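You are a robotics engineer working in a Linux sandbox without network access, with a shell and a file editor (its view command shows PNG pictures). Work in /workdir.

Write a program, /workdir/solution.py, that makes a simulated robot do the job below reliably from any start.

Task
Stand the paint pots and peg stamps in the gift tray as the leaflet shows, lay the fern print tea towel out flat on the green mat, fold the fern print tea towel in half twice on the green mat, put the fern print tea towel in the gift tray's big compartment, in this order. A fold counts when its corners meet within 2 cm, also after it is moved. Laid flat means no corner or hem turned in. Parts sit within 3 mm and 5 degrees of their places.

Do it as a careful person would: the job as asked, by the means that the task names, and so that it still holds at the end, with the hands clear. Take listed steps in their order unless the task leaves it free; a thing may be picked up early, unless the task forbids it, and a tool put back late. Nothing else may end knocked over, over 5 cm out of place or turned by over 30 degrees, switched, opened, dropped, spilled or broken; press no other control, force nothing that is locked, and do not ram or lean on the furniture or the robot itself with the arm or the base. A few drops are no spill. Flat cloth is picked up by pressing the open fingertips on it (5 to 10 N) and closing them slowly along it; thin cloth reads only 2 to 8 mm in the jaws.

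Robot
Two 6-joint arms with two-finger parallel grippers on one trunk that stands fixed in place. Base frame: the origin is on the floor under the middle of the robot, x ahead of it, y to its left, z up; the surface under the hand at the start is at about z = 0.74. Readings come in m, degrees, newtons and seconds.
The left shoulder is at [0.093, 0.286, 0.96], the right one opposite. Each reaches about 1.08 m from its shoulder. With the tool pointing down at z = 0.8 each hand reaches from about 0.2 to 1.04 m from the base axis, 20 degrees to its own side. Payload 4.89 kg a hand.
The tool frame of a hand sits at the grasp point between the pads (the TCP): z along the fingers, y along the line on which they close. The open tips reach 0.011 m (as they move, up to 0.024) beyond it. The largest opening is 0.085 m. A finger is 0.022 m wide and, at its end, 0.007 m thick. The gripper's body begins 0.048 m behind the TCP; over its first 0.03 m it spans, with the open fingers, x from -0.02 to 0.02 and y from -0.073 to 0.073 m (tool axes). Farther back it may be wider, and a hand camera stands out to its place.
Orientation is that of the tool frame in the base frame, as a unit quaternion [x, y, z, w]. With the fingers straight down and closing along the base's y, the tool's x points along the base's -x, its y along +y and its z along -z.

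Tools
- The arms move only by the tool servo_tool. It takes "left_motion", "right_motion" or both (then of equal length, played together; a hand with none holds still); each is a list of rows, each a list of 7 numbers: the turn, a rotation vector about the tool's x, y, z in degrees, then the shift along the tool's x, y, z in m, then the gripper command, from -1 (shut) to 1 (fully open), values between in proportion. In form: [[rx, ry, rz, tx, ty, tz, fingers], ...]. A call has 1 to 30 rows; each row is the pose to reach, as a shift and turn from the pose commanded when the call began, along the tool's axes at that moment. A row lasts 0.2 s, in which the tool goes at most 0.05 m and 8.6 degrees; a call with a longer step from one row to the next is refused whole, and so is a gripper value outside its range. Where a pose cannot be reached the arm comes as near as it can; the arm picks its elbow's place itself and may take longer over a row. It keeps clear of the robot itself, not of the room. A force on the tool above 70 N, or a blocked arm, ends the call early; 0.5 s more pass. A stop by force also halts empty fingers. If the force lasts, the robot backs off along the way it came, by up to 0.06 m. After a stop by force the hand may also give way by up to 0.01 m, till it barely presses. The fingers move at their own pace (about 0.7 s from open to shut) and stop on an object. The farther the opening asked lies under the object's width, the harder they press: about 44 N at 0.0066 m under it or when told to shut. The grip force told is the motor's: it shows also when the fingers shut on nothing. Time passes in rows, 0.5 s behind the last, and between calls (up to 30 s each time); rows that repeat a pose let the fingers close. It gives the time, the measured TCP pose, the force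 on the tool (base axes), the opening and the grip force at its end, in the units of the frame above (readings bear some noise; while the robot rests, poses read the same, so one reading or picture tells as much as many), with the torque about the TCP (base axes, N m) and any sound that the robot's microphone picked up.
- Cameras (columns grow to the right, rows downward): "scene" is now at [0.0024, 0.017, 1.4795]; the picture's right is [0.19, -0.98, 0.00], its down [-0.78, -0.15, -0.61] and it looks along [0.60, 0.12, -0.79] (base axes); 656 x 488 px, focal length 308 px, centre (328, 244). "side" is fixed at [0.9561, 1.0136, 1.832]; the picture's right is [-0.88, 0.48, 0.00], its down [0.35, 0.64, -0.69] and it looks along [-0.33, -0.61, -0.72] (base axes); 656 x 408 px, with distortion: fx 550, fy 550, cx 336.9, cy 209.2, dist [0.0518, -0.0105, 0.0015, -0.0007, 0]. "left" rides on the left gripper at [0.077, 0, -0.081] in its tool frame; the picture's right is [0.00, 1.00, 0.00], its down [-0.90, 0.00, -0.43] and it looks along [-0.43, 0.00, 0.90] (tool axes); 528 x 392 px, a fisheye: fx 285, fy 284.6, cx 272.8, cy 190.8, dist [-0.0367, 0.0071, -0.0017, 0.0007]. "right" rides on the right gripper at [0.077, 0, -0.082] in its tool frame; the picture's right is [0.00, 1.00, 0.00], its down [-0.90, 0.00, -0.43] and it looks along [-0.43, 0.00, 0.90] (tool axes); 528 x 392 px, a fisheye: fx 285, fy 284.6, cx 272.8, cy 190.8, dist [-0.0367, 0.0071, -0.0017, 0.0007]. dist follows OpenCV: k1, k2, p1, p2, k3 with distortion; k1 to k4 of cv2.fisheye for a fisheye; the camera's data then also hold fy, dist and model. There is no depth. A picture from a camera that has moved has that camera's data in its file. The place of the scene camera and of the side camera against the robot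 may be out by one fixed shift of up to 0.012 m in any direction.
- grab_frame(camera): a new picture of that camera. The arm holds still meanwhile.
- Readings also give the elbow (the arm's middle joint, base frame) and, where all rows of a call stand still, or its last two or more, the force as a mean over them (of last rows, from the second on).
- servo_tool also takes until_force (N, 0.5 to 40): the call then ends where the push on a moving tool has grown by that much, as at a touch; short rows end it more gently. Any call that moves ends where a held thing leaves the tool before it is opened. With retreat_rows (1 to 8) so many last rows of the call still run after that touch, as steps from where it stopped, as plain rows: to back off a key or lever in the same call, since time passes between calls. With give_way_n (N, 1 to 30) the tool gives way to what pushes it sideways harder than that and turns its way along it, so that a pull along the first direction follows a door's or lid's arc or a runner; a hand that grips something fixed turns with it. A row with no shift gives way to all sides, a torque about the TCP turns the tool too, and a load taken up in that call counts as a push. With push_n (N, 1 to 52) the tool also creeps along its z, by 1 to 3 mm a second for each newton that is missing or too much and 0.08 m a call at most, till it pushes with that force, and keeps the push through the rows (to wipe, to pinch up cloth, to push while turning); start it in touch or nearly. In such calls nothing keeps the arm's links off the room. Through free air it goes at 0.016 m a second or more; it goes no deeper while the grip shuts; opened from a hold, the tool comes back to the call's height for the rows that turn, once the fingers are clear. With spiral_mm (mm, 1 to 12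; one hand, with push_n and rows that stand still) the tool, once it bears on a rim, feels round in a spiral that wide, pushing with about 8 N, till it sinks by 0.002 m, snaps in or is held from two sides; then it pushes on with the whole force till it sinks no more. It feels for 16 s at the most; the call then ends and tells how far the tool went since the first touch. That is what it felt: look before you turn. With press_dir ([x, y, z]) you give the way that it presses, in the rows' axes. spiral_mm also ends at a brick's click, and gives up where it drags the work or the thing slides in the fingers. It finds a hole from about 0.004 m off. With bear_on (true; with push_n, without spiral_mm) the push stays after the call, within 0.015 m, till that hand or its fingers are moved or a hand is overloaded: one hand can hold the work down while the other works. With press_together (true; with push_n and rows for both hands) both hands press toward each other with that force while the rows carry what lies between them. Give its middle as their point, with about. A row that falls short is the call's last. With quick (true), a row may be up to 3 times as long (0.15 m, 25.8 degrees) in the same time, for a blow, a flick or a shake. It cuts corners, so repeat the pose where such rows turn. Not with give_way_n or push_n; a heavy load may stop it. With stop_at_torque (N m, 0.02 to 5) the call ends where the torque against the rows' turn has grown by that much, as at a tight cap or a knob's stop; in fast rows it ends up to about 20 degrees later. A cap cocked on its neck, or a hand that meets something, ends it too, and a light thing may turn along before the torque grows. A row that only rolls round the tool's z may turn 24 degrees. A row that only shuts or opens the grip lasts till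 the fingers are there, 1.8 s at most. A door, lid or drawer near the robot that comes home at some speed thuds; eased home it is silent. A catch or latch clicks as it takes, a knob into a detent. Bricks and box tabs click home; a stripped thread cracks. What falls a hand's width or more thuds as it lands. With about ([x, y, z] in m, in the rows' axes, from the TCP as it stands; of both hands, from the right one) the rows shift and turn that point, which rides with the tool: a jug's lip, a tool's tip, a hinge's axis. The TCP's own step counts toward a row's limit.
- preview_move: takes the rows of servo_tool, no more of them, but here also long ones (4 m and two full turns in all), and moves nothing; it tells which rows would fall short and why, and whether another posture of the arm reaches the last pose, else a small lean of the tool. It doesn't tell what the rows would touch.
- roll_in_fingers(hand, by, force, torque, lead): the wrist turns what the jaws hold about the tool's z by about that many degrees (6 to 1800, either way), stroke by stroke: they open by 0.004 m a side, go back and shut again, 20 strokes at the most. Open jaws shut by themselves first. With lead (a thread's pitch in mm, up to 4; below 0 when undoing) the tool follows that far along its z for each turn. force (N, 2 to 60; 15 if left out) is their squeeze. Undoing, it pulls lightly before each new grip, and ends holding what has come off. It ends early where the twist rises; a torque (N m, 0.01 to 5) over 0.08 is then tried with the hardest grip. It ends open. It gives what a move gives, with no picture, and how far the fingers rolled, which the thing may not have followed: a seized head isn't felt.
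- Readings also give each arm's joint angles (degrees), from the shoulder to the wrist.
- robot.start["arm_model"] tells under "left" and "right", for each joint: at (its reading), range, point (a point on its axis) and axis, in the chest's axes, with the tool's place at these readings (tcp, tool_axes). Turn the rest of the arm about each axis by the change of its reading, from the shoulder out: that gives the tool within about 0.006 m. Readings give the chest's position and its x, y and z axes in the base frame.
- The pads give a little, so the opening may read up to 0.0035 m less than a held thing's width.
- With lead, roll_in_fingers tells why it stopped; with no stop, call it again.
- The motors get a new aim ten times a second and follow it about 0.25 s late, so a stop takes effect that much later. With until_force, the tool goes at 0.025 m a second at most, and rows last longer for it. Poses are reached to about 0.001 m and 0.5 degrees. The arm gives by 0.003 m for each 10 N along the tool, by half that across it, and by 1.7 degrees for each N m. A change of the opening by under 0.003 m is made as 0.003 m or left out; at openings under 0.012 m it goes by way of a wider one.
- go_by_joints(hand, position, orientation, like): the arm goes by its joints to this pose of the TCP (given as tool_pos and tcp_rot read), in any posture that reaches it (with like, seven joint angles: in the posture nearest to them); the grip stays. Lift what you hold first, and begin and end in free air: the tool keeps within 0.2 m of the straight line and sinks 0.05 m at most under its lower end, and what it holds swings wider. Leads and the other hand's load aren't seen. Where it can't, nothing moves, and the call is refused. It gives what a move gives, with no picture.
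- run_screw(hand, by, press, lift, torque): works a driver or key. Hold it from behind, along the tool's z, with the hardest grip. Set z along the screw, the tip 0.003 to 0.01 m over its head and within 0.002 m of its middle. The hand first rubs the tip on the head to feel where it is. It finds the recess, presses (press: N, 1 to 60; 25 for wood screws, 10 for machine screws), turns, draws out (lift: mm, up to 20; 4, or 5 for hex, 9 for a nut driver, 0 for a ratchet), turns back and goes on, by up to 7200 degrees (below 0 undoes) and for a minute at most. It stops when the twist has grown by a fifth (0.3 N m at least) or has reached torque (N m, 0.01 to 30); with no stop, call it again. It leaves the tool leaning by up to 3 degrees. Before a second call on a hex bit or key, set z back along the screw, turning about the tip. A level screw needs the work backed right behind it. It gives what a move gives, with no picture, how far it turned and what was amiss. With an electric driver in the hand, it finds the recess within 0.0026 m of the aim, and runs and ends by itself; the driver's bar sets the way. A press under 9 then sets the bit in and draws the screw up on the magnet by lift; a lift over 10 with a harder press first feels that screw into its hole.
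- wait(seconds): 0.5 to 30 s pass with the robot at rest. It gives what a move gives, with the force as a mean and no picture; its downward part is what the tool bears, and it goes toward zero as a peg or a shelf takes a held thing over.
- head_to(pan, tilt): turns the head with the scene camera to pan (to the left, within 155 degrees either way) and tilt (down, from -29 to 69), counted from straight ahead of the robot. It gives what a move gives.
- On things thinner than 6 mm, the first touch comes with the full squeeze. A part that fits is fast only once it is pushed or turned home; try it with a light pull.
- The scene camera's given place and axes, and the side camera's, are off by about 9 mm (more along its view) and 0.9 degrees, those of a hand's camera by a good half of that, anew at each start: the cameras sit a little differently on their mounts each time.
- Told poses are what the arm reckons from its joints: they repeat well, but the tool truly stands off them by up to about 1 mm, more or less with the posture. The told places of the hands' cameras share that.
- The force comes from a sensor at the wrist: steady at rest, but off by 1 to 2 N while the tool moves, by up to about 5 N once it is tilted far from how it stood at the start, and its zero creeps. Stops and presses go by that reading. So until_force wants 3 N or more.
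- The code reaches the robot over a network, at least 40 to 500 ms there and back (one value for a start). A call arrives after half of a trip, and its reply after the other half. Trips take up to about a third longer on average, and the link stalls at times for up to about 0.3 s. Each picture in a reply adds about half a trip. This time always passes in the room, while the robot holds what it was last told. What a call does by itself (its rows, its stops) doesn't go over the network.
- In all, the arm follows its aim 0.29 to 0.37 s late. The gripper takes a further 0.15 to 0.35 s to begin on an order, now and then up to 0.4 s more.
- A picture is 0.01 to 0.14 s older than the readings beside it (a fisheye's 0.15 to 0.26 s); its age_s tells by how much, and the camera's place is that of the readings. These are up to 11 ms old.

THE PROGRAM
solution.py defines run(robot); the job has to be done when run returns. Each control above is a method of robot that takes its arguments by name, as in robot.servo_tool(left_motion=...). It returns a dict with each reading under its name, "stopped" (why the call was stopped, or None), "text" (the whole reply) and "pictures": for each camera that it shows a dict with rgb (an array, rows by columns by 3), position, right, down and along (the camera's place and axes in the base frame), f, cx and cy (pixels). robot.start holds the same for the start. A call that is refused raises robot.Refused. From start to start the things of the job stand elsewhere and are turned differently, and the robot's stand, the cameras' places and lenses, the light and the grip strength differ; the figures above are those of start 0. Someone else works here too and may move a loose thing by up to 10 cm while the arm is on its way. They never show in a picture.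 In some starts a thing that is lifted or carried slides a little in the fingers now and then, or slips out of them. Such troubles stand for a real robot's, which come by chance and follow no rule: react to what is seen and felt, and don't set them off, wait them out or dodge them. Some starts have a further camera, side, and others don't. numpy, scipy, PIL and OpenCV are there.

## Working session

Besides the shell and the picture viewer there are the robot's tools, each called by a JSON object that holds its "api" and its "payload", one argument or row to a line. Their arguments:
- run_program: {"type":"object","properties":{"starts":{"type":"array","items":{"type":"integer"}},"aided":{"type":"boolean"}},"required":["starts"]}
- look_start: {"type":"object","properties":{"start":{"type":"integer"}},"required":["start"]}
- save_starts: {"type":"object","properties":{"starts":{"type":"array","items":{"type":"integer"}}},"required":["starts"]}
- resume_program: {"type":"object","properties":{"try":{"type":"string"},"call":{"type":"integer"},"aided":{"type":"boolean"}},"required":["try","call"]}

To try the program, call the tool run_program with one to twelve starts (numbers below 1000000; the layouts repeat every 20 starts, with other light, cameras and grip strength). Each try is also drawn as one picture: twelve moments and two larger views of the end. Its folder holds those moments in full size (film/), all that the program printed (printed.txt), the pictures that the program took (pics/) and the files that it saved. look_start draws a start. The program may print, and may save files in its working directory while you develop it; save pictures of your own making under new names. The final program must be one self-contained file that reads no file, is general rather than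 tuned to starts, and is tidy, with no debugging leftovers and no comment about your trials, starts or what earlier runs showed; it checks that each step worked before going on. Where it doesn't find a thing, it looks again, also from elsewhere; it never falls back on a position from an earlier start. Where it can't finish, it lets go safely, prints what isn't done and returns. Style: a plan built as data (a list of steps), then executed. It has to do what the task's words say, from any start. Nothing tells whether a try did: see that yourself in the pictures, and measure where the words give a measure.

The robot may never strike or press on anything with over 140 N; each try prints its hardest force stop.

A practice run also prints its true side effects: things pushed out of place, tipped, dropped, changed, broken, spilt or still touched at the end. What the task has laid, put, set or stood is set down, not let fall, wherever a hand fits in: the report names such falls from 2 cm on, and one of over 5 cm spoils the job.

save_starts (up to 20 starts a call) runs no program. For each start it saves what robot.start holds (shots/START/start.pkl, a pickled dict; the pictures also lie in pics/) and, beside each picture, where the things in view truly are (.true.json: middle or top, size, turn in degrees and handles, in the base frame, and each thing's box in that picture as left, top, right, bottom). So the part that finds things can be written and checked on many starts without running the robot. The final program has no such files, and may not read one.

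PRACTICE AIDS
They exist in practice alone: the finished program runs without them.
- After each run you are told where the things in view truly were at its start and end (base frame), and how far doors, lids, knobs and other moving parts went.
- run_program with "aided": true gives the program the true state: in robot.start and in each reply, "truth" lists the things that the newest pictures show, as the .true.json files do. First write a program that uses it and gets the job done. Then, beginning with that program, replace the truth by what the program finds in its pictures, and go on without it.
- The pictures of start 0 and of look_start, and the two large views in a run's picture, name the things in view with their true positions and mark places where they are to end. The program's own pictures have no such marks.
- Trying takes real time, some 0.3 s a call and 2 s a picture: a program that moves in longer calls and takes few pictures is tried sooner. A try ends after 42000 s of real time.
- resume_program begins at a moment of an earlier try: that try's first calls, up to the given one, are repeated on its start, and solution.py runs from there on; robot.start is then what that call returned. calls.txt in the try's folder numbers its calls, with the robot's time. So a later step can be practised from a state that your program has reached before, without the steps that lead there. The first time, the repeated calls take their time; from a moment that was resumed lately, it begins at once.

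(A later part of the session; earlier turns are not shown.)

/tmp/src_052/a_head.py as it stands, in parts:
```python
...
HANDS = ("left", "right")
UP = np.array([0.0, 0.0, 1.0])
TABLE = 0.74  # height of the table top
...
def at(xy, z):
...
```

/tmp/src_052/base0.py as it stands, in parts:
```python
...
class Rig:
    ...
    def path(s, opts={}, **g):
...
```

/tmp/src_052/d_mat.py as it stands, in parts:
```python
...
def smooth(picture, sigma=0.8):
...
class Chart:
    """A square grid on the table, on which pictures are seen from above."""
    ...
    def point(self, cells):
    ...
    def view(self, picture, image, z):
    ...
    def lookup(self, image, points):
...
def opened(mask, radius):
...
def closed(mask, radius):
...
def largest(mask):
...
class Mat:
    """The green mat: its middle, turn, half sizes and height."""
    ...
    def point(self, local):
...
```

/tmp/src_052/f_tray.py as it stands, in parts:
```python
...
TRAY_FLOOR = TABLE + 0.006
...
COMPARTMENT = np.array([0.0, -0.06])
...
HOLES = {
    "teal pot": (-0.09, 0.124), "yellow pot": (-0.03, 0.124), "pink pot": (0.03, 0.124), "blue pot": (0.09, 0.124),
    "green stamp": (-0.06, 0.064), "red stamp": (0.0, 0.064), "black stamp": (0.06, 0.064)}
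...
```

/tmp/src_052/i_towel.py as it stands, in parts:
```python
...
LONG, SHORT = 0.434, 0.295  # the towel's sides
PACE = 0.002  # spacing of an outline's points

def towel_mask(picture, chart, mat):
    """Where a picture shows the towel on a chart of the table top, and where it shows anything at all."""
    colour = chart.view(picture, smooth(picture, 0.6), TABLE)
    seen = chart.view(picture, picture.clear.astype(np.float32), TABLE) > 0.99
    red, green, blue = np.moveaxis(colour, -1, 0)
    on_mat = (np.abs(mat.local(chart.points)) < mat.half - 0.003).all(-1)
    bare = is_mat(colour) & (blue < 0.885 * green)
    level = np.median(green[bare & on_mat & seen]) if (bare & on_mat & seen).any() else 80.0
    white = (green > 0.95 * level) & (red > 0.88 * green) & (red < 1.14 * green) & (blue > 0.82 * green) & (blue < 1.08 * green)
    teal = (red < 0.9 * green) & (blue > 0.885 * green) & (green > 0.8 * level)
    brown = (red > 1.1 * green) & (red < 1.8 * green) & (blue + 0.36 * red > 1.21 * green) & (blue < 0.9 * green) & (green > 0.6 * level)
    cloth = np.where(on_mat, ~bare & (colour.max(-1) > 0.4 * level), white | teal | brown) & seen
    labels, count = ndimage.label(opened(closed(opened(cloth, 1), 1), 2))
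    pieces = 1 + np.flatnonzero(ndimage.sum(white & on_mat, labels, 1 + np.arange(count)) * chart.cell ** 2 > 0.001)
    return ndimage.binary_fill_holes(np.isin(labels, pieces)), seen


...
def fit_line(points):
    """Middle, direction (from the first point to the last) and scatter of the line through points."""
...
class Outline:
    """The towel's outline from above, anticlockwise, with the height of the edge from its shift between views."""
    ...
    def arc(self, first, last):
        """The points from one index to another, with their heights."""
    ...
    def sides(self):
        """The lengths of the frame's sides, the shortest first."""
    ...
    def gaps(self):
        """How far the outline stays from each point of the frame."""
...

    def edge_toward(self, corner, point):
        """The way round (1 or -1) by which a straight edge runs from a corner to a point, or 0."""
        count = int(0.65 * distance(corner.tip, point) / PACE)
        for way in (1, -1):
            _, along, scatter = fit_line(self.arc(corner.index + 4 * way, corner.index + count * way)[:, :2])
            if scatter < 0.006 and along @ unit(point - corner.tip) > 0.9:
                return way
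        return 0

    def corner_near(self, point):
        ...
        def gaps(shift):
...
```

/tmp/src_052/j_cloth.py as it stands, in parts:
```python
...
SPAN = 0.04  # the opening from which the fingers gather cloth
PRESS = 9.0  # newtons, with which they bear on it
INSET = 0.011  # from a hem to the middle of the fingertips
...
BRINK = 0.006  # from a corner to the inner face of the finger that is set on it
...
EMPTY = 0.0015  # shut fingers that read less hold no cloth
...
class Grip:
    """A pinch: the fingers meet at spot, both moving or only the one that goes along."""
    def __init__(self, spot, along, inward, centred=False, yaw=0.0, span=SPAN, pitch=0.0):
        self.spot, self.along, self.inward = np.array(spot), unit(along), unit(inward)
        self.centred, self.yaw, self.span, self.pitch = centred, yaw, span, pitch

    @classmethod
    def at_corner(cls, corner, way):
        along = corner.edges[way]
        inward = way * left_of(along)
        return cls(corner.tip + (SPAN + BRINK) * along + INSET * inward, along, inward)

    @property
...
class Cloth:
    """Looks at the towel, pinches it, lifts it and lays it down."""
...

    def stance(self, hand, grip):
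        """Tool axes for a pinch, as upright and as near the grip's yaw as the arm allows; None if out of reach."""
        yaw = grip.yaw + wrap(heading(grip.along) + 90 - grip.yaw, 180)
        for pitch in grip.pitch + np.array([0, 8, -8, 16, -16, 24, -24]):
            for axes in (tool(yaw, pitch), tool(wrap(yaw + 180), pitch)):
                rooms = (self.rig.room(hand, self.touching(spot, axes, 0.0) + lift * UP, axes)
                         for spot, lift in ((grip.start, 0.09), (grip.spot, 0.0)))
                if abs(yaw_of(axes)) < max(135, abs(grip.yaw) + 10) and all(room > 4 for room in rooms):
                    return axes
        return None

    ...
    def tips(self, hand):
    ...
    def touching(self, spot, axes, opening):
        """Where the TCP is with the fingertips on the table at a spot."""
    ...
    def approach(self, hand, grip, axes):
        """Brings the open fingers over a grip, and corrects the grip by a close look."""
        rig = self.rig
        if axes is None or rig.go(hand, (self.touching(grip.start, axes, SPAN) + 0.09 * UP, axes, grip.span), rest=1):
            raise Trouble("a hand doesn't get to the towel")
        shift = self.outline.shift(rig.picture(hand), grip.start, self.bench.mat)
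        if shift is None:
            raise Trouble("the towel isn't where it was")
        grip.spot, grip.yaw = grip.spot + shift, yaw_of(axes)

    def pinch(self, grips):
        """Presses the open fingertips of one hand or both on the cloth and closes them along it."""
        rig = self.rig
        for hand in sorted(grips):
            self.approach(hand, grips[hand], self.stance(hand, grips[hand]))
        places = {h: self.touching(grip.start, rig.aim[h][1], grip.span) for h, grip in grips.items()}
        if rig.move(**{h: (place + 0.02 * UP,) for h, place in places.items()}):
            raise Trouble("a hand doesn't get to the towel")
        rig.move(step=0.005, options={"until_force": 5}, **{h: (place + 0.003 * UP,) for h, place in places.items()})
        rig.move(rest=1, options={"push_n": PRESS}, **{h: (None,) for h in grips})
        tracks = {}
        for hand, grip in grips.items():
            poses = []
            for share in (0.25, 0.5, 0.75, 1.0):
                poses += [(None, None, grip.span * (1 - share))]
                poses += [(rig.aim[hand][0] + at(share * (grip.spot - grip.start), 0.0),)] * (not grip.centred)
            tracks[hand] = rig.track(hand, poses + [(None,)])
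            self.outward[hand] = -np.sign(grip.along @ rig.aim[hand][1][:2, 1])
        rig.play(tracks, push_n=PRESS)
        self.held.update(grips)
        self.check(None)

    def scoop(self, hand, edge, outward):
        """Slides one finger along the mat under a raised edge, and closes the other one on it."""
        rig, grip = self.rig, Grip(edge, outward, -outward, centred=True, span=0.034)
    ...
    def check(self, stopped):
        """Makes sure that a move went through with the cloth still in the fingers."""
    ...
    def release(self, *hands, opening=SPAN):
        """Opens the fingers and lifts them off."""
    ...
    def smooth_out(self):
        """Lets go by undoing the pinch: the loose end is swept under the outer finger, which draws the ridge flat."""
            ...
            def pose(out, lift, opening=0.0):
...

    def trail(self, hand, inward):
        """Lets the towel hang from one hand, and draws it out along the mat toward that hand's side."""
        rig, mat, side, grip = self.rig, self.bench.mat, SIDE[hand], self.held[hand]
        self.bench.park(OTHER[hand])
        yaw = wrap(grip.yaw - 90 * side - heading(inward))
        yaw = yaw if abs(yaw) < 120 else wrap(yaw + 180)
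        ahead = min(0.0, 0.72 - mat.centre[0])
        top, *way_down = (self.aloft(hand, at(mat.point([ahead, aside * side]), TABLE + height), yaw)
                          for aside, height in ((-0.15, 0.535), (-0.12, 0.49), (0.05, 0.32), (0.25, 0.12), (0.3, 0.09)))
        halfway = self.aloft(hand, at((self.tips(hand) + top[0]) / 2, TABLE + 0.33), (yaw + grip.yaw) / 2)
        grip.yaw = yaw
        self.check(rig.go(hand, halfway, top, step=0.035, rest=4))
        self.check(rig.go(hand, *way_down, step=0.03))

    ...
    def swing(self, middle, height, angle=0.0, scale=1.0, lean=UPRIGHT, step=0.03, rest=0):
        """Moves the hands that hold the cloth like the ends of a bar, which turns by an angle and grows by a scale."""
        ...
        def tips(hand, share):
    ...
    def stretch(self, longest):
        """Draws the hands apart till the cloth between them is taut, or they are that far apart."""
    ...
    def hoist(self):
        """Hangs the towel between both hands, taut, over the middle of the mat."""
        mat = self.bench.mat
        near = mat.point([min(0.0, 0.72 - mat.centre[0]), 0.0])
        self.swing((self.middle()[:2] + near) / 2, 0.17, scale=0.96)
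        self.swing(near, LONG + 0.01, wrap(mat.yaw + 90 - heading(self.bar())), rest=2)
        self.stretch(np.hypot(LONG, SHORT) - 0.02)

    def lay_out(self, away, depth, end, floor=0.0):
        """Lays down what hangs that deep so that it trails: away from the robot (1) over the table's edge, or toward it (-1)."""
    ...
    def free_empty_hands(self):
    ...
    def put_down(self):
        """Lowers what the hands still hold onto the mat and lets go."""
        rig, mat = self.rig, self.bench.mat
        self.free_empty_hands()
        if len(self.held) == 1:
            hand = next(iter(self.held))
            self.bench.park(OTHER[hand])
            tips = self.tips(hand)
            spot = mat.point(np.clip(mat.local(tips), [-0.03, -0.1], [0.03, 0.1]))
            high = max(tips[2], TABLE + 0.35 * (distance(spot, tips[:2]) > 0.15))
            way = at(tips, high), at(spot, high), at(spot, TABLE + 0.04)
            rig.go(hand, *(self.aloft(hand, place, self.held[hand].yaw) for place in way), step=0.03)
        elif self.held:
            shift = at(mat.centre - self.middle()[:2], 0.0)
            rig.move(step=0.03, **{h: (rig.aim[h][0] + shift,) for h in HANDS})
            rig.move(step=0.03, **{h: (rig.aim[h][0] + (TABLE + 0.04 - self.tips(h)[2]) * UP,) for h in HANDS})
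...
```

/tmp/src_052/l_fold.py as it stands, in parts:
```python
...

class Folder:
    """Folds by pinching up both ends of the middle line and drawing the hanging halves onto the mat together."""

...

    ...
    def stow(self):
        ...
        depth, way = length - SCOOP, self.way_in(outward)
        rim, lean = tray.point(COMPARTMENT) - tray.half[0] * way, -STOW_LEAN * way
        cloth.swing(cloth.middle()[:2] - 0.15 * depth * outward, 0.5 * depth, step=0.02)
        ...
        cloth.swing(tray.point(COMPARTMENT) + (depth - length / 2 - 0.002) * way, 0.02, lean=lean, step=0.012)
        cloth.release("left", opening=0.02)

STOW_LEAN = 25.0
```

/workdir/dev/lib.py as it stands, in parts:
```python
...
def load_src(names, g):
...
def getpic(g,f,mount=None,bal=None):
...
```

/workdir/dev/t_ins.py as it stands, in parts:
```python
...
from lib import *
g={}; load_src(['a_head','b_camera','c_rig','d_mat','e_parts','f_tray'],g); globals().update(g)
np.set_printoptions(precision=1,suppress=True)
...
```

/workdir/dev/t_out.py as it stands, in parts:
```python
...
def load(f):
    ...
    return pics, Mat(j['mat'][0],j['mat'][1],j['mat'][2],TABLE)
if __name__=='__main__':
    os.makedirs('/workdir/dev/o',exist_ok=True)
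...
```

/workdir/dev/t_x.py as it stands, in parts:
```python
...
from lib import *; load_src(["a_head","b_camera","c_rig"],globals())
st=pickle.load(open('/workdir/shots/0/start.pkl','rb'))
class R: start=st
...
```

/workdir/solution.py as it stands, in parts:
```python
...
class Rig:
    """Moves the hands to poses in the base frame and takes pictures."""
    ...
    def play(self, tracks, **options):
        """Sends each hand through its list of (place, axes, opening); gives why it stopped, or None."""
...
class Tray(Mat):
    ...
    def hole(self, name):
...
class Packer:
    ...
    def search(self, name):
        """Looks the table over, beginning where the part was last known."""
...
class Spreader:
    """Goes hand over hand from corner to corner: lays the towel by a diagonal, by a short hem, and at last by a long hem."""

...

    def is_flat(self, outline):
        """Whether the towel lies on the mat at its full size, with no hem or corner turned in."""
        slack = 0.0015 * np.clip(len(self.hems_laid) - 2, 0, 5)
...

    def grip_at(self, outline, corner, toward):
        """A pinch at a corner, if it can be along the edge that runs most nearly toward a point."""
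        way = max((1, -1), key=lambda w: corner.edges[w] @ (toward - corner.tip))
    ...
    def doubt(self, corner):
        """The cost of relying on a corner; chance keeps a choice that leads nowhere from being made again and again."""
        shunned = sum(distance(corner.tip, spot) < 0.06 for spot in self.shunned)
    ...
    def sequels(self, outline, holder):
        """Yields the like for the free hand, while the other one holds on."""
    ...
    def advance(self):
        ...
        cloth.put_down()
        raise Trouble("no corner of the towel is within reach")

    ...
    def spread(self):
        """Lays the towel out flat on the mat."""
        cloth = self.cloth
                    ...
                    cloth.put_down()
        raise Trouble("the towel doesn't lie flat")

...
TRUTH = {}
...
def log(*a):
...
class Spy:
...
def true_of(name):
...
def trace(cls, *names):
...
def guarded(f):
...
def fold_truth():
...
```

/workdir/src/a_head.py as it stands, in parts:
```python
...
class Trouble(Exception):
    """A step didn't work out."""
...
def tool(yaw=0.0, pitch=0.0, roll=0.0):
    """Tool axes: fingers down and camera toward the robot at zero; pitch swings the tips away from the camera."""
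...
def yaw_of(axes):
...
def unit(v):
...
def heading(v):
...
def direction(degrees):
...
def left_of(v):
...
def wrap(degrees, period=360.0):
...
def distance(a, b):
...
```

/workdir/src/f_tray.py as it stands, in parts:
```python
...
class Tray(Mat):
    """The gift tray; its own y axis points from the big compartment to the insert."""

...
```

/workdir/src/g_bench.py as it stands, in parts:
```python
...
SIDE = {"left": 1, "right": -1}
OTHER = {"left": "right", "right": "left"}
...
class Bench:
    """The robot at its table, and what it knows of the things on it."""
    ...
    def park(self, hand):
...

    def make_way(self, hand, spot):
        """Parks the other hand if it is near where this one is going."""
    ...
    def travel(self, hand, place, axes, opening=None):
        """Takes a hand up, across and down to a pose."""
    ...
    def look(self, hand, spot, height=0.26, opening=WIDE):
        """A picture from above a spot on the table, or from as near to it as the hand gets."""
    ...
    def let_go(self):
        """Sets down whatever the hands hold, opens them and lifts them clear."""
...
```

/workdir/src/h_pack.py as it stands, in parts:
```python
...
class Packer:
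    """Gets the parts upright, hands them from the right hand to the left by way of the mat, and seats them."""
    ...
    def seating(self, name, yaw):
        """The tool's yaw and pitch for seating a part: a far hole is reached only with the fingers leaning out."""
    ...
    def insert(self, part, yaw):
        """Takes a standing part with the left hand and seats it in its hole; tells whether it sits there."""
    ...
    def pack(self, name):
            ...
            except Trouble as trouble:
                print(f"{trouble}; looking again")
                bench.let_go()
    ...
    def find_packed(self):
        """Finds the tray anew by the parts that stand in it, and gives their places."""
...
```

```bash
cd /workdir && cat > src/k_spread.py <<'E'
# ---------------------------------------------------------------- spreading the towel

SPREAD_STEPS = 24

Move = collections.namedtuple("Move", "cost grips then")  # pinches by hand, and what is done with them


class Spreader:
    """Goes hand over hand from corner to corner: lays the towel by a diagonal, by a short hem, and at last by a long hem."""

    def __init__(self, cloth):
        self.cloth, self.bench = cloth, cloth.bench
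        self.chance = np.random.default_rng(0)
        self.sequels = None  # lists the moves for the free hand while the other one holds on
        self.shunned = []
        self.lays = self.lays_in_a_row = 0

    def is_flat(self, outline):
        """Whether the towel lies on the mat at its full size, with no hem or corner turned in."""
        mat, slack = self.bench.mat, 0.001 * np.clip(self.lays - 2, 0, 5)
        return bool(outline.area > (0.975 - 2 * slack) * LONG * SHORT and outline.gaps().max() < 0.011 + slack
                    and (outline.sides() > np.array([SHORT, SHORT, LONG, LONG]) - 0.007 - slack).all()
                    and (np.abs(mat.local(outline.frame())) < mat.half).all())

    def grip_at(self, outline, corner, toward):
        """A pinch at a corner, if it can be along the edge that runs most nearly toward a point."""
        way = max((1, -1), key=lambda w: corner.edges[w] @ (toward - corner.tip))
        for grip in (Grip.at_corner(corner, way), Grip.at_corner(corner, -way)):
            finger = grip.spot + np.array([[0.0, -0.004], [0.012, -0.002], [0.012, 0.01]]) @ [grip.along, grip.inward]
            if corner.flaw < 4 and outline.chart.lookup(outline.mask, finger).all():
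                return grip
        return Grip(corner.tip + 0.034 * corner.inward, left_of(corner.inward), corner.inward, centred=True)

    def doubt(self, corner):
        """The cost of relying on a corner; chance keeps a choice that leads nowhere from being made again and again."""
        shunned = sum(distance(corner.tip, spot) < 0.06 for spot in self.shunned)
        return min(corner.flaw, 4) + 3 * shunned + self.chance.uniform(0, 0.4)

    def any_corners(self, outline, hands):
        """Moves that begin anew, with the towel hanging from one corner."""
        for corner in outline.corners:
            grip = self.grip_at(outline, corner, outline.centre)
            for hand in hands:
                across = SIDE[hand] * self.bench.mat.local(grip.spot)[1] < 0
                yield Move(20 + self.doubt(corner) - 8 * distance(corner.tip, outline.centre) + across, {hand: grip}, self.hang)

    def far_hem(self, outline):
        """The move that lays a nearly flat towel once more."""
        frame = outline.frame()
        for first, last in zip(frame, np.roll(frame, -1, 0)):
            along, corners = unit(last - first), [outline.corner_near(first), outline.corner_near(last)]
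            clean = all(c.flaw < 3.5 and distance(c.tip, end) < 0.025 for c, end in zip(corners, (first, last)))
            if clean and along[1] > 0.8 and distance(first, last) > LONG - 0.04 and self.lays_in_a_row < 3:
                grips = [Grip(end + way * (SPAN + BRINK) * along + INSET * left_of(along), way * along, left_of(along))
                         for way, end in ((-1, last), (1, first))]
                yield Move(0, dict(zip(HANDS, grips)), self.lay_by_long_hem)

    def far_ends(self, outline, holder):
        """Moves that take the corner which hung lowest."""
        anchor = self.cloth.tips(holder)
        for corner in outline.corners:
            grip, length = self.grip_at(outline, corner, anchor[:2]), distance(at(corner.tip, TABLE), anchor)
            yield Move(10 + self.doubt(corner) / 2 - 30 * length, {OTHER[holder]: grip}, self.lay_by_diagonal)

    def hem_ends(self, outline, holder, lengths, side, then):
        """Moves that take the other end of a hem, beyond which the towel lies toward the robot (side 1) or away from it (-1)."""
        anchor = self.cloth.tips(holder)
        for corner in outline.corners:
            grip, length = self.grip_at(outline, corner, anchor[:2]), distance(at(corner.tip, TABLE), anchor)
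            lies = SIDE[holder] * left_of(anchor[:2] - corner.tip) @ corner.inward
            if lengths[0] < length < lengths[1] and side * lies > 0 and corner.flaw < 3.5 and outline.has_edge(corner, anchor[:2]):
                yield Move(self.doubt(corner), {OTHER[holder]: grip}, then)

    def is_feasible(self, move):
        """Whether the pinches lie on the mat, within reach and clear of the other hand; turns them to suit the move."""
        cloth, mat = self.cloth, self.bench.mat
        if len({*move.grips, *cloth.held}) == 2:
            left, right = (move.grips[h].spot if h in move.grips else cloth.tips(h)[:2] for h in HANDS)
            if distance(left, right) < 0.17 or left[1] - right[1] < 0.05:
                return False
            for grip in move.grips.values():
                grip.yaw = wrap(heading(left - right) - 90)
        return all((np.abs(mat.local(grip.start)) < mat.half + 0.005).all() and cloth.stance(hand, grip) is not None
                   for hand, grip in move.grips.items())

    def hand_over(self, keeper):
        if OTHER[keeper] in self.cloth.held:
            self.shunned = [self.cloth.tips(OTHER[keeper])[:2]]
            self.cloth.release(OTHER[keeper])

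    def hang(self, keeper):
        self.hand_over(keeper)
        self.cloth.trail(keeper)
        self.sequels, self.shunned, self.lays_in_a_row = self.far_ends, [], 0

    def lay_by_diagonal(self, keeper):
        """Leaves the towel as a triangle, out of which its other two corners stand."""
        cloth = self.cloth
        spread = cloth.hoist()
        if spread < 0.39:
            return self.hang(keeper)
        cloth.lay_out(1, *((0.25, [0.08, 0.0]) if spread > LONG else (0.28, [0.12, 0.0])))
        self.hand_over(keeper)
        self.sequels = functools.partial(self.hem_ends, lengths=(0.19, 0.34), side=-1, then=self.lay_by_short_hem)

    def lay_by_short_hem(self, keeper):
        """Leaves the towel drawn out toward the robot, with its far corners bare."""
        cloth = self.cloth
        if cloth.hoist() > SHORT:
            return self.hang(keeper)
        cloth.lay_out(-1, 0.28, [-0.21, -0.08 * SIDE[keeper]], floor=0.12)
        self.hand_over(keeper)
        cloth.swing(self.bench.mat.point([-0.19, 0.2 * SIDE[keeper]]), 0.1)
        self.sequels = functools.partial(self.hem_ends, lengths=(0.3, 0.45), side=1, then=self.lay_by_long_hem)

    def lay_by_long_hem(self, keeper):
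        cloth = self.cloth
        if not 0.32 < cloth.hoist() < LONG - 0.015:
            return self.hang(keeper)
        cloth.lay_out(1, SHORT - 2 * INSET, [SHORT / 2 - INSET - 0.012, 0.0])
        cloth.smooth_out()
        self.lays, self.lays_in_a_row = self.lays + 1, self.lays_in_a_row + 1

    def advance(self):
        """Looks, and makes the next move; tells whether the towel lies flat."""
        cloth = self.cloth
        holder = next(iter(cloth.held), None)
        if holder and self.sequels is None:
            self.hang(holder)
        outline = cloth.look() if holder else cloth.find()
        if holder:
            moves = [*self.sequels(outline, holder), *self.any_corners(outline, [OTHER[holder]])]
        elif self.is_flat(outline):
            return True
        else:
            moves = [*self.far_hem(outline), *self.any_corners(outline, HANDS)]
        move = next(filter(self.is_feasible, sorted(moves, key=lambda move: move.cost)), None)
        if move is None:
            self.sequels = None
            raise Trouble("no corner of the towel is within reach")
        keeper = list(move.grips)[-1]
        if len(move.grips) + len(cloth.held) == 1:
            self.bench.park(OTHER[keeper])
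        self.shunned += [grip.start for grip in move.grips.values()]
        cloth.pinch(move.grips)
        self.sequels, self.shunned = None, []
        move.then(keeper)
        return False

    def spread(self):
        """Lays the towel out flat on the mat."""
        cloth, troubles = self.cloth, 0
        self.sequels, self.shunned, self.lays_in_a_row = None, [], 0
        for _ in range(SPREAD_STEPS):
            try:
                if self.advance():
                    return
                troubles = 0
            except Trouble as trouble:
                print(f"{trouble}; looking again")
                troubles += 1
                cloth.free_empty_hands()
                if troubles % 3 == 0 or len(cloth.held) == 2 or len(self.shunned) > 1 and self.sequels is None:
                    cloth.put_down()
                elif troubles % 3 == 2:
                    self.sequels = None
        raise Trouble("the towel doesn't lie flat")


E
python - <<'E'
def sub(path, old, new):
    s=open(path).read(); assert s.count(old)==1, (path, old[:60], s.count(old)); open(path,'w').write(s.replace(old,new))
p='src/i_towel.py'
sub(p,'''    def edge_toward(self, corner, point):
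        """The way round (1 or -1) by which a straight edge runs from a corner to a point, or 0."""
        count = int(0.65 * distance(corner.tip, point) / PACE)
        for way in (1, -1):
            _, along, scatter = fit_line(self.arc(corner.index + 4 * way, corner.index + count * way)[:, :2])
            if scatter < 0.006 and along @ unit(point - corner.tip) > 0.9:
                return way
        return 0
''','''    def has_edge(self, corner, point):
        """Whether a straight edge runs from a corner toward a point."""
        count = int(0.65 * distance(corner.tip, point) / PACE)
        lines = (fit_line(self.arc(corner.index + 4 * way, corner.index + count * way)[:, :2]) for way in (1, -1))
        return any(scatter < 0.007 and along @ unit(point - corner.tip) > 0.87 for _, along, scatter in lines)
''')
sub(p,'''def towel_mask(picture, chart, mat):''','''def is_white(colour):
    red, green, blue = np.moveaxis(colour, -1, 0)
    return (red > 0.88 * green) & (red < 1.14 * green) & (blue > 0.82 * green) & (blue < 1.08 * green)


def towel_at_tray(picture, tray, mat):
    """The points of the largest white patch in or beside the tray, and how deep each lies inside its edge."""
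    chart = Chart(tray.point(COMPARTMENT), 0.3, 0.002)
    colour = chart.view(picture, smooth(picture), TRAY_FLOOR + 0.004)
    in_tray = (np.abs(tray.local(chart.points)) < tray.half + 0.01).all(-1)
    ahead = mat.local(chart.points)[..., 0]
    white = is_white(colour) & (colour[..., 1] > np.percentile(colour[in_tray, 1], 30)) & (in_tray | (np.abs(ahead) < mat.half[0] + 0.02))
    patch = ndimage.binary_fill_holes(closed(largest(opened(white, 2)), 6))
    return chart.points[patch], ndimage.distance_transform_edt(patch)[patch] * chart.cell


def towel_mask(picture, chart, mat):''')
sub(p,'''    white = (green > 0.95 * level) & (red > 0.88 * green) & (red < 1.14 * green) & (blue > 0.82 * green) & (blue < 1.08 * green)
''','''    white = is_white(colour) & (green > 0.95 * level)
''')
p='src/j_cloth.py'
sub(p,'''    def stance(self, hand, grip):''','''    def look_at_tray(self):
        bench = self.bench
        return towel_at_tray(bench.look("left", bench.tray.point(COMPARTMENT), 0.3), bench.tray, bench.mat)

    def find(self):
        """The towel's outline; if too little of it is on the mat, it is first fetched from in or beside the tray."""
        with contextlib.suppress(Trouble):
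            if self.look().area > 0.1 * LONG * SHORT:
                return self.outline
        tray, (points, depths) = self.bench.tray, self.look_at_tray()
        local = tray.local(points)
        free = (np.abs(local - COMPARTMENT) < COMPARTMENT_HALF - 0.04).all(1) | (np.abs(local) > tray.half + 0.04).any(1)
        if (depths[free] > 0.012).any():
            grip = Grip(points[np.argmax(depths * free)], direction(tray.yaw), direction(tray.yaw + 90), centred=True)
            axes = self.stance("left", grip)
            if axes is None or self.bench.travel("left", self.touching(grip.spot, axes, SPAN) + 0.09 * UP, axes, SPAN):
                raise Trouble("a hand doesn't get to the towel")
            grip.yaw = yaw_of(axes)
            self.gather({"left": grip})
            self.put_down()
        return self.look()

    def stance(self, hand, grip):''')
sub(p,'''    def pinch(self, grips):
        """Presses the open fingertips of one hand or both on the cloth and closes them along it."""
        rig = self.rig
        for hand in sorted(grips):
            self.approach(hand, grips[hand], self.stance(hand, grips[hand]))
        places''','''    def pinch(self, grips):
        for hand in sorted(grips):
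            self.approach(hand, grips[hand], self.stance(hand, grips[hand]))
        self.gather(grips)

    def gather(self, grips):
        """Presses the open fingertips of one hand or both on the cloth under them and closes them along it."""
        rig = self.rig
        places''')
sub(p,'''    def trail(self, hand, inward):''','''    def trail(self, hand):''')
sub(p,'''        yaw = wrap(grip.yaw - 90 * side - heading(inward))
''','''        yaw = wrap(-90 * side - grip.bulk)
''')
sub(p,'''        grip.spot, grip.yaw = grip.spot + shift, yaw_of(axes)
''','''        grip.spot, grip.yaw = grip.spot + shift, yaw_of(axes)
        grip.bulk = heading(grip.inward + grip.along * (not grip.centred)) - grip.yaw
''')
sub(p,'''        self.centred, self.yaw, self.span, self.pitch = centred, yaw, span, pitch
''','''        self.centred, self.yaw, self.span, self.pitch = centred, yaw, span, pitch
        self.bulk = 0.0  # the way in which the towel leaves the fingers, counted from their yaw
''')
sub(p,'''        """Hangs the towel between both hands, taut, over the middle of the mat."""''','''        """Hangs the towel between both hands, taut, over the middle of the mat; gives how far apart they are."""''')
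sub(p,'''        self.stretch(np.hypot(LONG, SHORT) - 0.02)
''','''        self.stretch(np.hypot(LONG, SHORT) - 0.02)
        return self.spread()
''')
sub(p,'TABLE + 0.35 * (distance','TABLE + 0.4 * (distance')

p='src/l_fold.py'
sub(p,'''        cloth.release("left", opening=0.02)

STOW_LEAN = 25.0
''','''        cloth.release("left", opening=0.02)
        if not is_stowed(tray.local(cloth.look_at_tray()[0])):
            raise Trouble("the towel doesn't lie neatly in the big compartment")


''')
sub(p,'''tray.half[0] * way, -STOW_LEAN * way''','''tray.half[0] * way, -25 * way''')
sub(p,'''class Folder:''','''def is_stowed(points):
    """Whether the towel's points, in the tray's axes, fill a quarter's rectangle inside the big compartment."""
    if len(points) < 100 or (np.abs(points - COMPARTMENT) > COMPARTMENT_HALF + 0.01).any(1).mean() > 0.005:
        return False
    width, length = sorted(cv2.minAreaRect(points.astype(np.float32))[1])
    return 0.135 < width < 0.178 and 0.195 < length < 0.242 and cv2.contourArea(cv2.convexHull(points.astype(np.float32))) > 0.88 * width * length


class Folder:''')
open('src/m_plan.py','w').write('''# ---------------------------------------------------------------- the plan

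SETBACKS = 10  # how many failed steps are made good before the robot gives up

Step = collections.namedtuple("Step", "what action needs", defaults=[None])  # needs tests the towel's outline


def make_plan(bench, cloth):
    packer, spreader, folder = Packer(bench), Spreader(cloth), Folder(cloth)
    return [
        Step("find the mat and the tray", bench.get_bearings),
        *(Step(f"stand the {name} in its hole", functools.partial(packer.pack, name)) for name in HOLES),
        Step("check that every part sits in its hole", packer.review),
        Step("lay the towel out flat on the mat", spreader.spread),
        Step("fold the towel in half", folder.first, spreader.is_flat),
        Step("fold the towel in half again", folder.second, is_strip),
        Step("find the tray again", packer.review, is_quarter),
        Step("put the towel in the big compartment", folder.stow, is_quarter),
        Step("take the hands away", bench.stand_back)]


def recover(plan, index, bench, cloth):
    """Lets go after a failed step, and gives the latest step up to it for which the towel is fit."""
    outline = None
    with contextlib.suppress(Trouble):
        cloth.put_down()
        bench.let_go()
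        outline = cloth.look() if plan[index].needs else None
    while plan[index].needs and not (outline and plan[index].needs(outline)):
        index -= 1
    return index


def run(robot):
    bench = Bench(robot)
    cloth = Cloth(bench)
    plan, index, setbacks = make_plan(bench, cloth), 0, 0
    while index < len(plan) and setbacks <= SETBACKS:
        try:
            plan[index].action()
            index += 1
        except Trouble as trouble:
            print(f"Couldn't {plan[index].what}: {trouble}.")
            index, setbacks = recover(plan, index, bench, cloth), setbacks + 1
    print("Not done: " + "; ".join(step.what for step in plan[index:]) + "." if plan[index:] else "The job is done.")
''')
sub('src/g_bench.py','''    def make_way(''','''    def stand_back(self):
        for hand in HANDS:
            self.park(hand)

    def make_way(''')
E
cat > dev/t_stow.py <<'E'
import sys,json,glob; sys.path.insert(0,'dev')
from lib import *
g={}; load_src(['a_head','b_camera','c_rig','d_mat','e_parts','f_tray','g_bench','h_pack','i_towel','j_cloth','k_spread','l_fold'],g); globals().update(g)
ims=[]
for f in sys.argv[1:]:
    p=getpic(g,f); j=json.load(open(f.replace('.png','.json'))); T=j['truth']; tray=Tray(T['gift tray']['centre'][:2],T['gift tray']['yaw'])
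    m=[v for n,v in T.items() if 'mat' in n][0]; mat=Mat(m['centre'][:2],0,[0.19,0.26],TABLE)
    pts,d=towel_at_tray(p,tray,mat); L=tray.local(pts)
    print(f,len(pts),is_stowed(L), len(L) and (np.round((L-COMPARTMENT).min(0)*1000),np.round((L-COMPARTMENT).max(0)*1000),np.round(np.array(cv2.minAreaRect(L.astype(np.float32))[1])*1000),d.max()))
E
python dev/t_stow.py $(ls runs/052_start0/p*.png | tail -1) $(ls runs/051_start0/p*.png | tail -1) $(ls runs/015_start3/p*.png | tail -1) $(ls runs/016_start10/p*.png | tail -1) $(ls runs/016_start9/p*.png | tail -1)
```

```text
Traceback (most recent call last):
  File "/workdir/dev/t_stow.py", line 7, in <module>
    m=[v for n,v in T.items() if 'mat' in n][0]; mat=Mat(m['centre'][:2],0,[0.19,0.26],TABLE)
                                                         ~^^^^^^^^^^
KeyError: 'centre'
```

```bash
cd /workdir && sed -i "s/m=\[v for n,v in T.items() if 'mat' in n\]\[0\]; mat=Mat(m\['centre'\]\[:2\],0/mat=Mat([0.6,-0.03],0/" dev/t_stow.py && python dev/t_stow.py $(ls runs/052_start0/p*.png | tail -1) $(ls runs/051_start0/p*.png | tail -1) $(ls runs/015_start3/p*.png | tail -1) $(ls runs/016_start10/p*.png | tail -1) $(ls runs/016_start9/p*.png | tail -1); python - <<'E'
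import json
T=json.load(open('/workdir/runs/052_start0/p011_left.json'))['truth']
for n,v in T.items(): print(n, str(v)[:330])
E
```

```text
runs/052_start0/p011_left.png 7857 True (array([-107.,  -80.]), array([116.,  74.]), array([221., 155.]), np.float64(0.07421590126111789))
runs/051_start0/p004_left.png 7797 True (array([-113.,  -81.]), array([108.,  74.]), array([221., 155.]), np.float64(0.07421590126111789))
runs/015_start3/p058_left.png 28 False (array([102.,  13.]), array([113.,  25.]), array([ 8., 13.]), np.float64(0.00447213595499958))
runs/016_start10/p057_left.png 130 False (array([85.,  1.]), array([116.,  45.]), array([11., 51.]), np.float64(0.006))
runs/016_start9/p056_left.png 0 False 0
gift tray {'name': 'gift tray', 'centre': [0.612, 0.49, 0.754], 'size': [0.26, 0.32, 0.028], 'yaw': -98.0, 'tilt': 0, 'foot_top_z': [0.74, 0.768]}
teal fabric paint pot {'name': 'teal fabric paint pot', 'centre': [0.612, -0.24, 0.771], 'size': [0.036, 0.036, 0.045], 'yaw': -87.0, 'tilt': 0, 'foot_top_z': [0.749, 0.794]}
yellow fabric paint pot {'name': 'yellow fabric paint pot', 'centre': [0.47, -0.307, 0.771], 'size': [0.036, 0.036, 0.045], 'yaw': 51.0, 'tilt': 0, 'foot_top_z': [0.749, 0.794]}
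pink fabric paint pot {'name': 'pink fabric paint pot', 'centre': [0.711, -0.329, 0.771], 'size': [0.036, 0.036, 0.045], 'yaw': -5.0, 'tilt': 0, 'foot_top_z': [0.749, 0.794]}
blue fabric paint pot {'name': 'blue fabric paint pot', 'centre': [0.679, -0.273, 0.771], 'size': [0.036, 0.036, 0.045], 'yaw': -115.0, 'tilt': 0, 'foot_top_z': [0.749, 0.794]}
green peg stamp {'name': 'green peg stamp', 'centre': [0.555, -0.323, 0.771], 'size': [0.03, 0.03, 0.044], 'yaw': 93.0, 'tilt': 0, 'foot_top_z': [0.749, 0.793]}
red peg stamp {'name': 'red peg stamp', 'centre': [0.611, -0.309, 0.771], 'size': [0.03, 0.03, 0.044], 'yaw': 152.0, 'tilt': 0, 'foot_top_z': [0.749, 0.793]}
black peg stamp {'name': 'black peg stamp', 'centre': [0.55, -0.244, 0.771], 'size': [0.03, 0.03, 0.044], 'yaw': 173.0, 'tilt': 0, 'foot_top_z': [0.749, 0.793]}
fern print tea towel {'name': 'fern print tea towel', 'centre': [0.552, 0.493, 0.748], 'corners': [[0.459, 0.398, 0.752], [0.608, 0.379, 0.747], [0.635, 0.592, 0.754], [0.492, 0.612, 0.75]], 'top_z': 0.759, 'own_corners': [[0.613, 0.386, 0.746], [0.604, 0.381, 0.749], [0.601, 0.377, 0.748], [0.608, 0.379, 0.747]], 'lies_open': 0.26}
green mat {'name': 'green mat', 'top': [0.575, 0.07, 0.74], 'size': [0.52, 0.38], 'yaw': -90.0}
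gift tray's big compartment {'name': "gift tray's big compartment", 'top': [0.552, 0.498, 0.745], 'size': [0.25, 0.19], 'yaw': -98.0}
small parts board {'name': 'small parts board', 'centre': [0.584, -0.282, 0.744], 'size': [0.16, 0.26, 0.009], 'yaw': -87.0, 'tilt': 0, 'foot_top_z': [0.74, 0.749]}
gift set leaflet {'name': 'gift set leaflet', 'centre': [0.902, 0.068, 0.873], 'size': [0.42, 0.193, 0.265], 'yaw': -89.0, 'tilt': 0, 'foot_top_z': [0.74, 1.005]}
```

```bash
cd /workdir && python - <<'E'
def sub(path, old, new):
    s=open(path).read(); assert s.count(old)==1, (path, old[:60], s.count(old)); open(path,'w').write(s.replace(old,new))
p='src/j_cloth.py'
sub(p,'''        rig.play(tracks, push_n=PRESS)
        self.held.update(grips)
        self.check(None)
''','''        rig.play(tracks, push_n=PRESS)
        if any(rig.width(hand) < EMPTY for hand in grips):
            self.release(*grips)
            raise Trouble("the fingers didn't get hold of the towel")
        self.held.update(grips)
''')
p='src/k_spread.py'
sub(p,''' or len(cloth.held) == 2 or len(self.shunned) > 1 and self.sequels is None:''',''' or len(cloth.held) == 2:''')
sub(p,'''                grips = [Grip(end + way * (SPAN + BRINK) * along + INSET * left_of(along), way * along, left_of(along))
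                         for way, end in ((-1, last), (1, first))]
                yield Move(0, dict(zip(HANDS, grips)), self.lay_by_long_hem)
''','''                grips = {hand: Grip.at_corner(corner.tip, -SIDE[hand] * along, left_of(along)) for hand, corner in zip(HANDS, corners[::-1])}
                yield Move(0, grips, self.lay_by_long_hem)
''')
sub(p,'''        way = max((1, -1), key=lambda w: corner.edges[w] @ (toward - corner.tip))
        for grip in (Grip.at_corner(corner, way), Grip.at_corner(corner, -way)):
''','''        for way in sorted((1, -1), key=lambda w: corner.edges[w] @ (corner.tip - toward)):
            grip = Grip.at_corner(corner.tip, corner.edges[way], way * left_of(corner.edges[way]))
''')
sub('src/j_cloth.py','''    def at_corner(cls, corner, way):
        along = corner.edges[way]
        inward = way * left_of(along)
        return cls(corner.tip + (SPAN + BRINK) * along + INSET * inward, along, inward)
''','''    def at_corner(cls, tip, along, inward):
        return cls(tip + (SPAN + BRINK) * along + INSET * inward, along, inward)
''')
E
cat > exp/full.py <<'E'
trace(Packer, 'search', 'hover', 'pass_on', 'turn_over', 'insert', 'sight_hole', 'is_seated', 'seating', 'review')
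trace(Spreader, 'hang', 'lay_by_diagonal', 'lay_by_short_hem', 'lay_by_long_hem')
_flat = Spreader.is_flat
def _spy_flat(self, o):
    r = _flat(self, o)
    if o.area > 0.85 * LONG * SHORT: log('   flat?', r, o.sides() * 1000, o.gaps() * 1000)
    return r
Spreader.is_flat = _spy_flat
_torque = Rig.torque
def _spy_torque(self, hand, lever):
    r = _torque(self, hand, lever); log('   torque', r * 1000, self.reading[hand + '_wrist_force'], self.pose(hand)[0] * 1000); return r
Rig.torque = _spy_torque
_found = Packer.find_packed
def _spy_found(self):
    r = _found(self); t = TRUTH.get('gift tray'); tray = self.bench.tray
    log('FOUND', len(r), [round(distance(s, tray.hole(n)) * 1000, 1) for n, s in r.items()], ((tray.centre - t['centre'][:2]) * 1000, round(wrap(tray.yaw - t['yaw']), 1)) if t else '')
    if t: log('PARTS', [(round(distance(true_of(n)['centre'][:2], Tray(t['centre'][:2], t['yaw']).hole(n)) * 1000), true_of(n)['tilt'], round(true_of(n)['foot_top_z'][0] * 1000 - 746)) for n in HOLES])
    return r
Packer.find_packed = _spy_found
_settle = Folder.settle
def _spy_settle(self, is_neat):
    try: _settle(self, is_neat)
    finally: o = self.cloth.outline; log('FOLD', fold_truth(), o.sides() * 1000, o.gaps() * 1000, is_neat(o))
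Folder.settle = _spy_settle
_scoop = Cloth.scoop
def _spy_scoop(self, hand, *a):
    try: _scoop(self, hand, *a)
    finally: log('SCOOP', self.rig.width(hand), 'tilt %.0f' % np.degrees(np.arccos(min(1, -self.rig.aim[hand][1][2, 2]))))
Cloth.scoop = _spy_scoop
_stowed = is_stowed
def is_stowed(points):
    r = _stowed(points)
    log('STOWED', r, fold_truth(), len(points) and ((points - COMPARTMENT).min(0) * 1000, (points - COMPARTMENT).max(0) * 1000), 'top', TRUTH.get('fern print tea towel', {}).get('top_z')); return r
_make_plan = make_plan
def make_plan(bench, cloth):
    def logged(step):
        def action():
            log('STEP', step.what)
            try: step.action()
            except Trouble as e: log('FAILED', e); raise
        return step._replace(action=action)
    return [logged(s) for s in _make_plan(bench, cloth)]
_run = run
run = guarded(lambda robot: _run(Spy(robot)))
E
cat > dev/fs.py <<'E'
# very short log of a full run
import re,sys
for d in sys.argv[1:]:
    out=[]; line=d.split('/')[-1]+':'; pecks=0
    for l in open(d+'/log.txt'):
        c=re.match(r'\[ *([\d.]+) (c\d+)\] *(.*)',l)
        if not c:
            if 'Error' in l: line+=' '+l.strip()
            continue
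        tm,n,t=c.groups()
        m=re.match(r'(o\d\d) area ([\d.]+)',t)
        if m:
            s=re.search(r'open ([\d.]+).*sides \[(.*)\]',t); line+=f' |{n} {m[1]} {m[2][1:] if m[2][0]=="0" else m[2]}'+(' ('+s[2].replace(',','')+')' if s and float(m[2])>.85 else '')
        elif t.startswith('STEP stand'): line+=' '+t.split()[3][:2]
        elif t.startswith('STEP lay'): out.append(line+f' t{float(tm):.0f}'); line='  '
        elif t.startswith('STEP fold the towel in half') and 'again' not in t: out.append(line); line='  '
        elif t.startswith('STEP take'): line+=f' END t{float(tm):.0f}'
        elif t.startswith('search ('): line+='?'
        elif t.startswith('turn_over ('): line+='^'
        elif t.startswith('torque') and abs(eval(re.search(r'\] (\[[^]]*,[^]]*\])',t)[1])[2])>3.5: line+='.'
        elif t.startswith('is_seated ->') and 'False' in t: line+='x'
        elif re.match(r'seating -> \(.*, [12]',t): line+='/'
        elif 'TROUBLE' in t and not t.startswith(('hang','lay_by','trail','lay_out','insert','review')): line+='!'+t.split('TROUBLE')[1][:28].replace(' the ',' ')
        elif t.startswith('FOUND'): line+=' found'+t.split()[1]
        elif t.startswith('PARTS'):
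            P=eval(t[6:]); line+=f' max{max(p[0] for p in P)}mm/{max(p[1] for p in P)}deg/{max(p[2] for p in P)}z'
        elif t.startswith('pinch'):
            m=re.match(r'pinch (\w).* w ([\d.]+) took \d+ ?(\w?) ?(\[.*\])?',t); line+=f" {m[1].upper()}{float(m[2])*1000:.0f}{m[3]}"
        elif t.startswith('stretch'): line+=' s'+t.split()[3][2:]
        elif re.match(r'lay_by_\w+ \(',t): line+=' '+t.split('_')[2][:4]
        elif t.startswith('hang ('): line+=' hang'
        elif t.startswith('shift None'): line+=' !shift'
        elif t.startswith('CHECK'): line+=' !'+('slip' if 'left the' in t else 'empty' if "isn't in" in t else 'stop')
        elif t.startswith('put_down'): line+=' put'
        elif t.startswith('flat? True'): line+=' FLAT'
        elif t.startswith('FOLD'):
            m=re.findall(r'[a-d]{2} (\d+)',t); line+=' F['+' '.join(x for x in m if int(x)<120)+']'+('' if t.endswith('True') else 'REJ')
        elif t.startswith('SCOOP'): line+=' scoop'+t[5:]
        elif t.startswith('STOWED'):
            m=re.findall(r'[a-d]{2} (\d+)',t); line+=' STOW['+' '.join(m)+']'+t.split()[1]
        elif t.startswith('FAILED'): line+=' FAILED'+t[6:36]
    print('\n'.join(out+[line]))
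E
./build.sh exp/full.py && python - <<'E'
import ast,builtins,symtable
src=open('/workdir/solution.py').read()
top=symtable.symtable(src,'s','exec'); names={s.get_name() for s in top.get_symbols() if s.is_assigned() or s.is_imported() or s.is_namespace()}|set(dir(builtins))
def walk(t):
    for s in t.get_symbols():
        if s.is_global() and s.is_referenced() and s.get_name() not in names: print('undefined',s.get_name(),t.get_name())
    for c in t.get_children(): walk(c)
walk(top)
E
```

```text
2251 solution.py
```

```bash
cd /workdir && cat > dev/t_moves.py <<'E'
import sys,json,glob,pickle,types; sys.path.insert(0,'dev')
from lib import *
g={}; load_src(['a_head','b_camera','c_rig','d_mat','e_parts','f_tray','g_bench','h_pack','i_towel','j_cloth','k_spread','l_fold','m_plan'],g); globals().update(g)
np.set_printoptions(precision=0,suppress=True)
start=pickle.load(open('shots/0/start.pkl','rb'))
def setup(d,o):
    bench=Bench(types.SimpleNamespace(start=start)); cloth=Cloth(bench); j=json.load(open(f'{d}/{o}.json')); bench.mat=Mat(*j['mat'],TABLE)
    out=Outline([getpic(g,f'{d}/{p}.png') for p in j['pics']],bench.mat); return bench,cloth,Spreader(cloth),out,j
def hold(bench,cloth,hand,local,h):
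    cloth.held[hand]=Grip([0,0],[1,0],[0,1]); bench.rig.aim[hand]=(at(bench.mat.point(local),TABLE+h+0.0235),tool())
def report(tag,s,moves):
    ok=[m for m in sorted(moves,key=lambda m:m.cost) if s.is_feasible(m)][:2]
    print(tag,[(round(m.cost,1),m.then.__name__,{h[0]:(gr.spot*1000,round(gr.yaw),gr.centred) for h,gr in m.grips.items()}) for m in ok[:1]], [round(m.cost,1) for m in ok[1:]])
if __name__=='__main__':
  for st in (0,1,13,6,8):
    d=f'runs/032_start{st}'
    b,c,s,o,j=setup(d,'o01'); report(f'{st} heap',s,[*s.far_hem(o),*s.any_corners(o,HANDS)])
    b,c,s,o,j=setup(d,'o02'); hold(b,c,'left',[min(0,.72-b.mat.centre[0]),.3],.09); report(' trailed',s,[*s.far_ends(o,'left'),*s.any_corners(o,['right'])])
    b,c,s,o,j=setup(d,'o03'); hold(b,c,'right',[.12 if st!=8 else .08,-.21 if st!=8 else -.25],.022); report(' tri',s,[*s.hem_ends(o,'right',(0.19,0.34),-1,s.lay_by_short_hem),*s.any_corners(o,['left'])])
    b,c,s,o,j=setup(d,'o04'); hold(b,c,'left',[-.198,.2],.1); report(' short',s,[*s.hem_ends(o,'left',(0.3,0.45),1,s.lay_by_long_hem),*s.any_corners(o,['right'])])
    b,c,s,o,j=setup(d,'o05'); report(f' long {s.is_flat(o)}',s,[*s.far_hem(o),*s.any_corners(o,HANDS)])
  for d in ('runs/015_start3','runs/016_start10','runs/016_start9'):
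    f=sorted(glob.glob(d+'/p*.png'))[-1]; p=getpic(g,f); T=json.load(open(f[:-3]+'json'))['truth']['gift tray']
    b.tray=Tray(np.array(T['centre'][:2])+[.02,.01],T['yaw']+6); b.packed=list(HOLES); b.look=lambda *a,**k:p; P=Packer(b)
    t=time.time(); r=P.find_packed(); print(len(r),(b.tray.centre-T['centre'][:2])*1000,b.tray.yaw-T['yaw'],round(time.time()-t,1), [P.seating(n,0) for n in list(HOLES)[:3]])
  b.tray=Tray([0.86,0.45],-90); print([P.seating(n,0) for n in HOLES])
E
python dev/t_moves.py 2>&1 | sed 's/np.float64//g; s/array//g' | cut -c1-200
```

```text
0 heap [((22.5), 'hang', {'l': (([509.,  89.]), 0, False)})] [(23.0)]
 trailed [(-1.9, 'lay_by_diagonal', {'r': (([535.,  22.]), -7, False)})] [2.7]
 tri [(0.4, 'lay_by_short_hem', {'l': (([547., -52.]), 60, False)})] [(20.1)]
 short [(0.4, 'lay_by_long_hem', {'r': (([673.,  97.]), 60, False)})] [(18.2)]
 long False [(0, 'lay_by_long_hem', {'l': (([741., 219.]), -7, False), 'r': (([ 699., -120.]), -7, False)})] [(18.3)]
1 heap [((21.3), 'hang', {'l': (([769., -32.]), 0, False)})] [(21.4)]
 trailed [(-0.5, 'lay_by_diagonal', {'r': (([ 767., -102.]), 8, False)})] [2.6]
 tri [(0.5, 'lay_by_short_hem', {'l': (([ 744., -159.]), 49, False)})] [(18.7)]
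 short [(1.0, 'lay_by_long_hem', {'r': (([833.,  18.]), 69, False)})] [(18.3)]
 long False [(0, 'lay_by_long_hem', {'l': (([934.,  71.]), -4, False), 'r': (([ 911., -272.]), -4, False)})] [(18.2)]
13 heap [((20.9), 'hang', {'l': (([569.,  19.]), 0, False)})] [(21.1)]
 trailed [(-1.0, 'lay_by_diagonal', {'r': (([614., -64.]), 7, False)})] [2.0]
 tri [(0.6, 'lay_by_short_hem', {'l': (([513., -98.]), 52, False)})] [(18.5)]
 short [(0.6, 'lay_by_long_hem', {'r': (([675.,  42.]), 67, False)})] [(18.2)]
 long False [(0, 'lay_by_long_hem', {'l': (([744., 116.]), -7, False), 'r': (([ 704., -222.]), -7, False)})] [(18.1)]
6 heap [((20.9), 'hang', {'l': (([769.,  68.]), 0, False)})] [(21.0)]
 trailed [(-0.7, 'lay_by_diagonal', {'r': (([774.,  -2.]), 10, False)})] [1.3]
 tri [(0.5, 'lay_by_short_hem', {'l': (([716., -52.]), 52, False)})] [(20.0)]
 short [(1.2, 'lay_by_long_hem', {'r': (([848.,  93.]), 65, False)})] [(18.4)]
 long False [(0, 'lay_by_long_hem', {'l': (([933., 167.]), -5, False), 'r': (([ 901., -172.]), -5, False)})] [(18.1)]
8 heap [((19.4), 'hang', {'l': (([696.,  -8.]), 0, False)})] [(20.3)]
 trailed [(-3.0, 'lay_by_diagonal', {'r': (([ 766., -128.]), 7, False)})] [-0.6]
 tri [(0.7, 'lay_by_short_hem', {'l': (([ 656., -188.]), 65, False)})] [(18.9)]
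 short [(0.5, 'lay_by_long_hem', {'r': (([867.,  35.]), 65, False)})] [(18.3)]
 long False [(0, 'lay_by_long_hem', {'l': (([925., 117.]), -2, False), 'r': (([ 915., -201.]), -2, False)})] [(18.2)]
4 [0. 1.] 0.3773583949208472 0.6 [(45, 0.0), (45, 0.0), (45, 0.0)]
4 [-2.  0.] -0.014854678225262319 0.6 [(30, 0.0), (45, 0.0), (45, 0.0)]
Traceback (most recent call last):
  File "/workdir/dev/t_moves.py", line 25, in <module>
    t=time.time(); r=P.find_packed(); print(len(r),(b.tray.centre-T['centre'][:2])*1000,b.tray.yaw-T['yaw'],round(time.time()-t,1), [P.seating(n,0) for n in list(HOLES)[:3]])
                     ~~~~~~~~~~~~~^^
  File "h_pack", line 371, in find_packed
Trouble: the parts in the tray aren't to be seen
```

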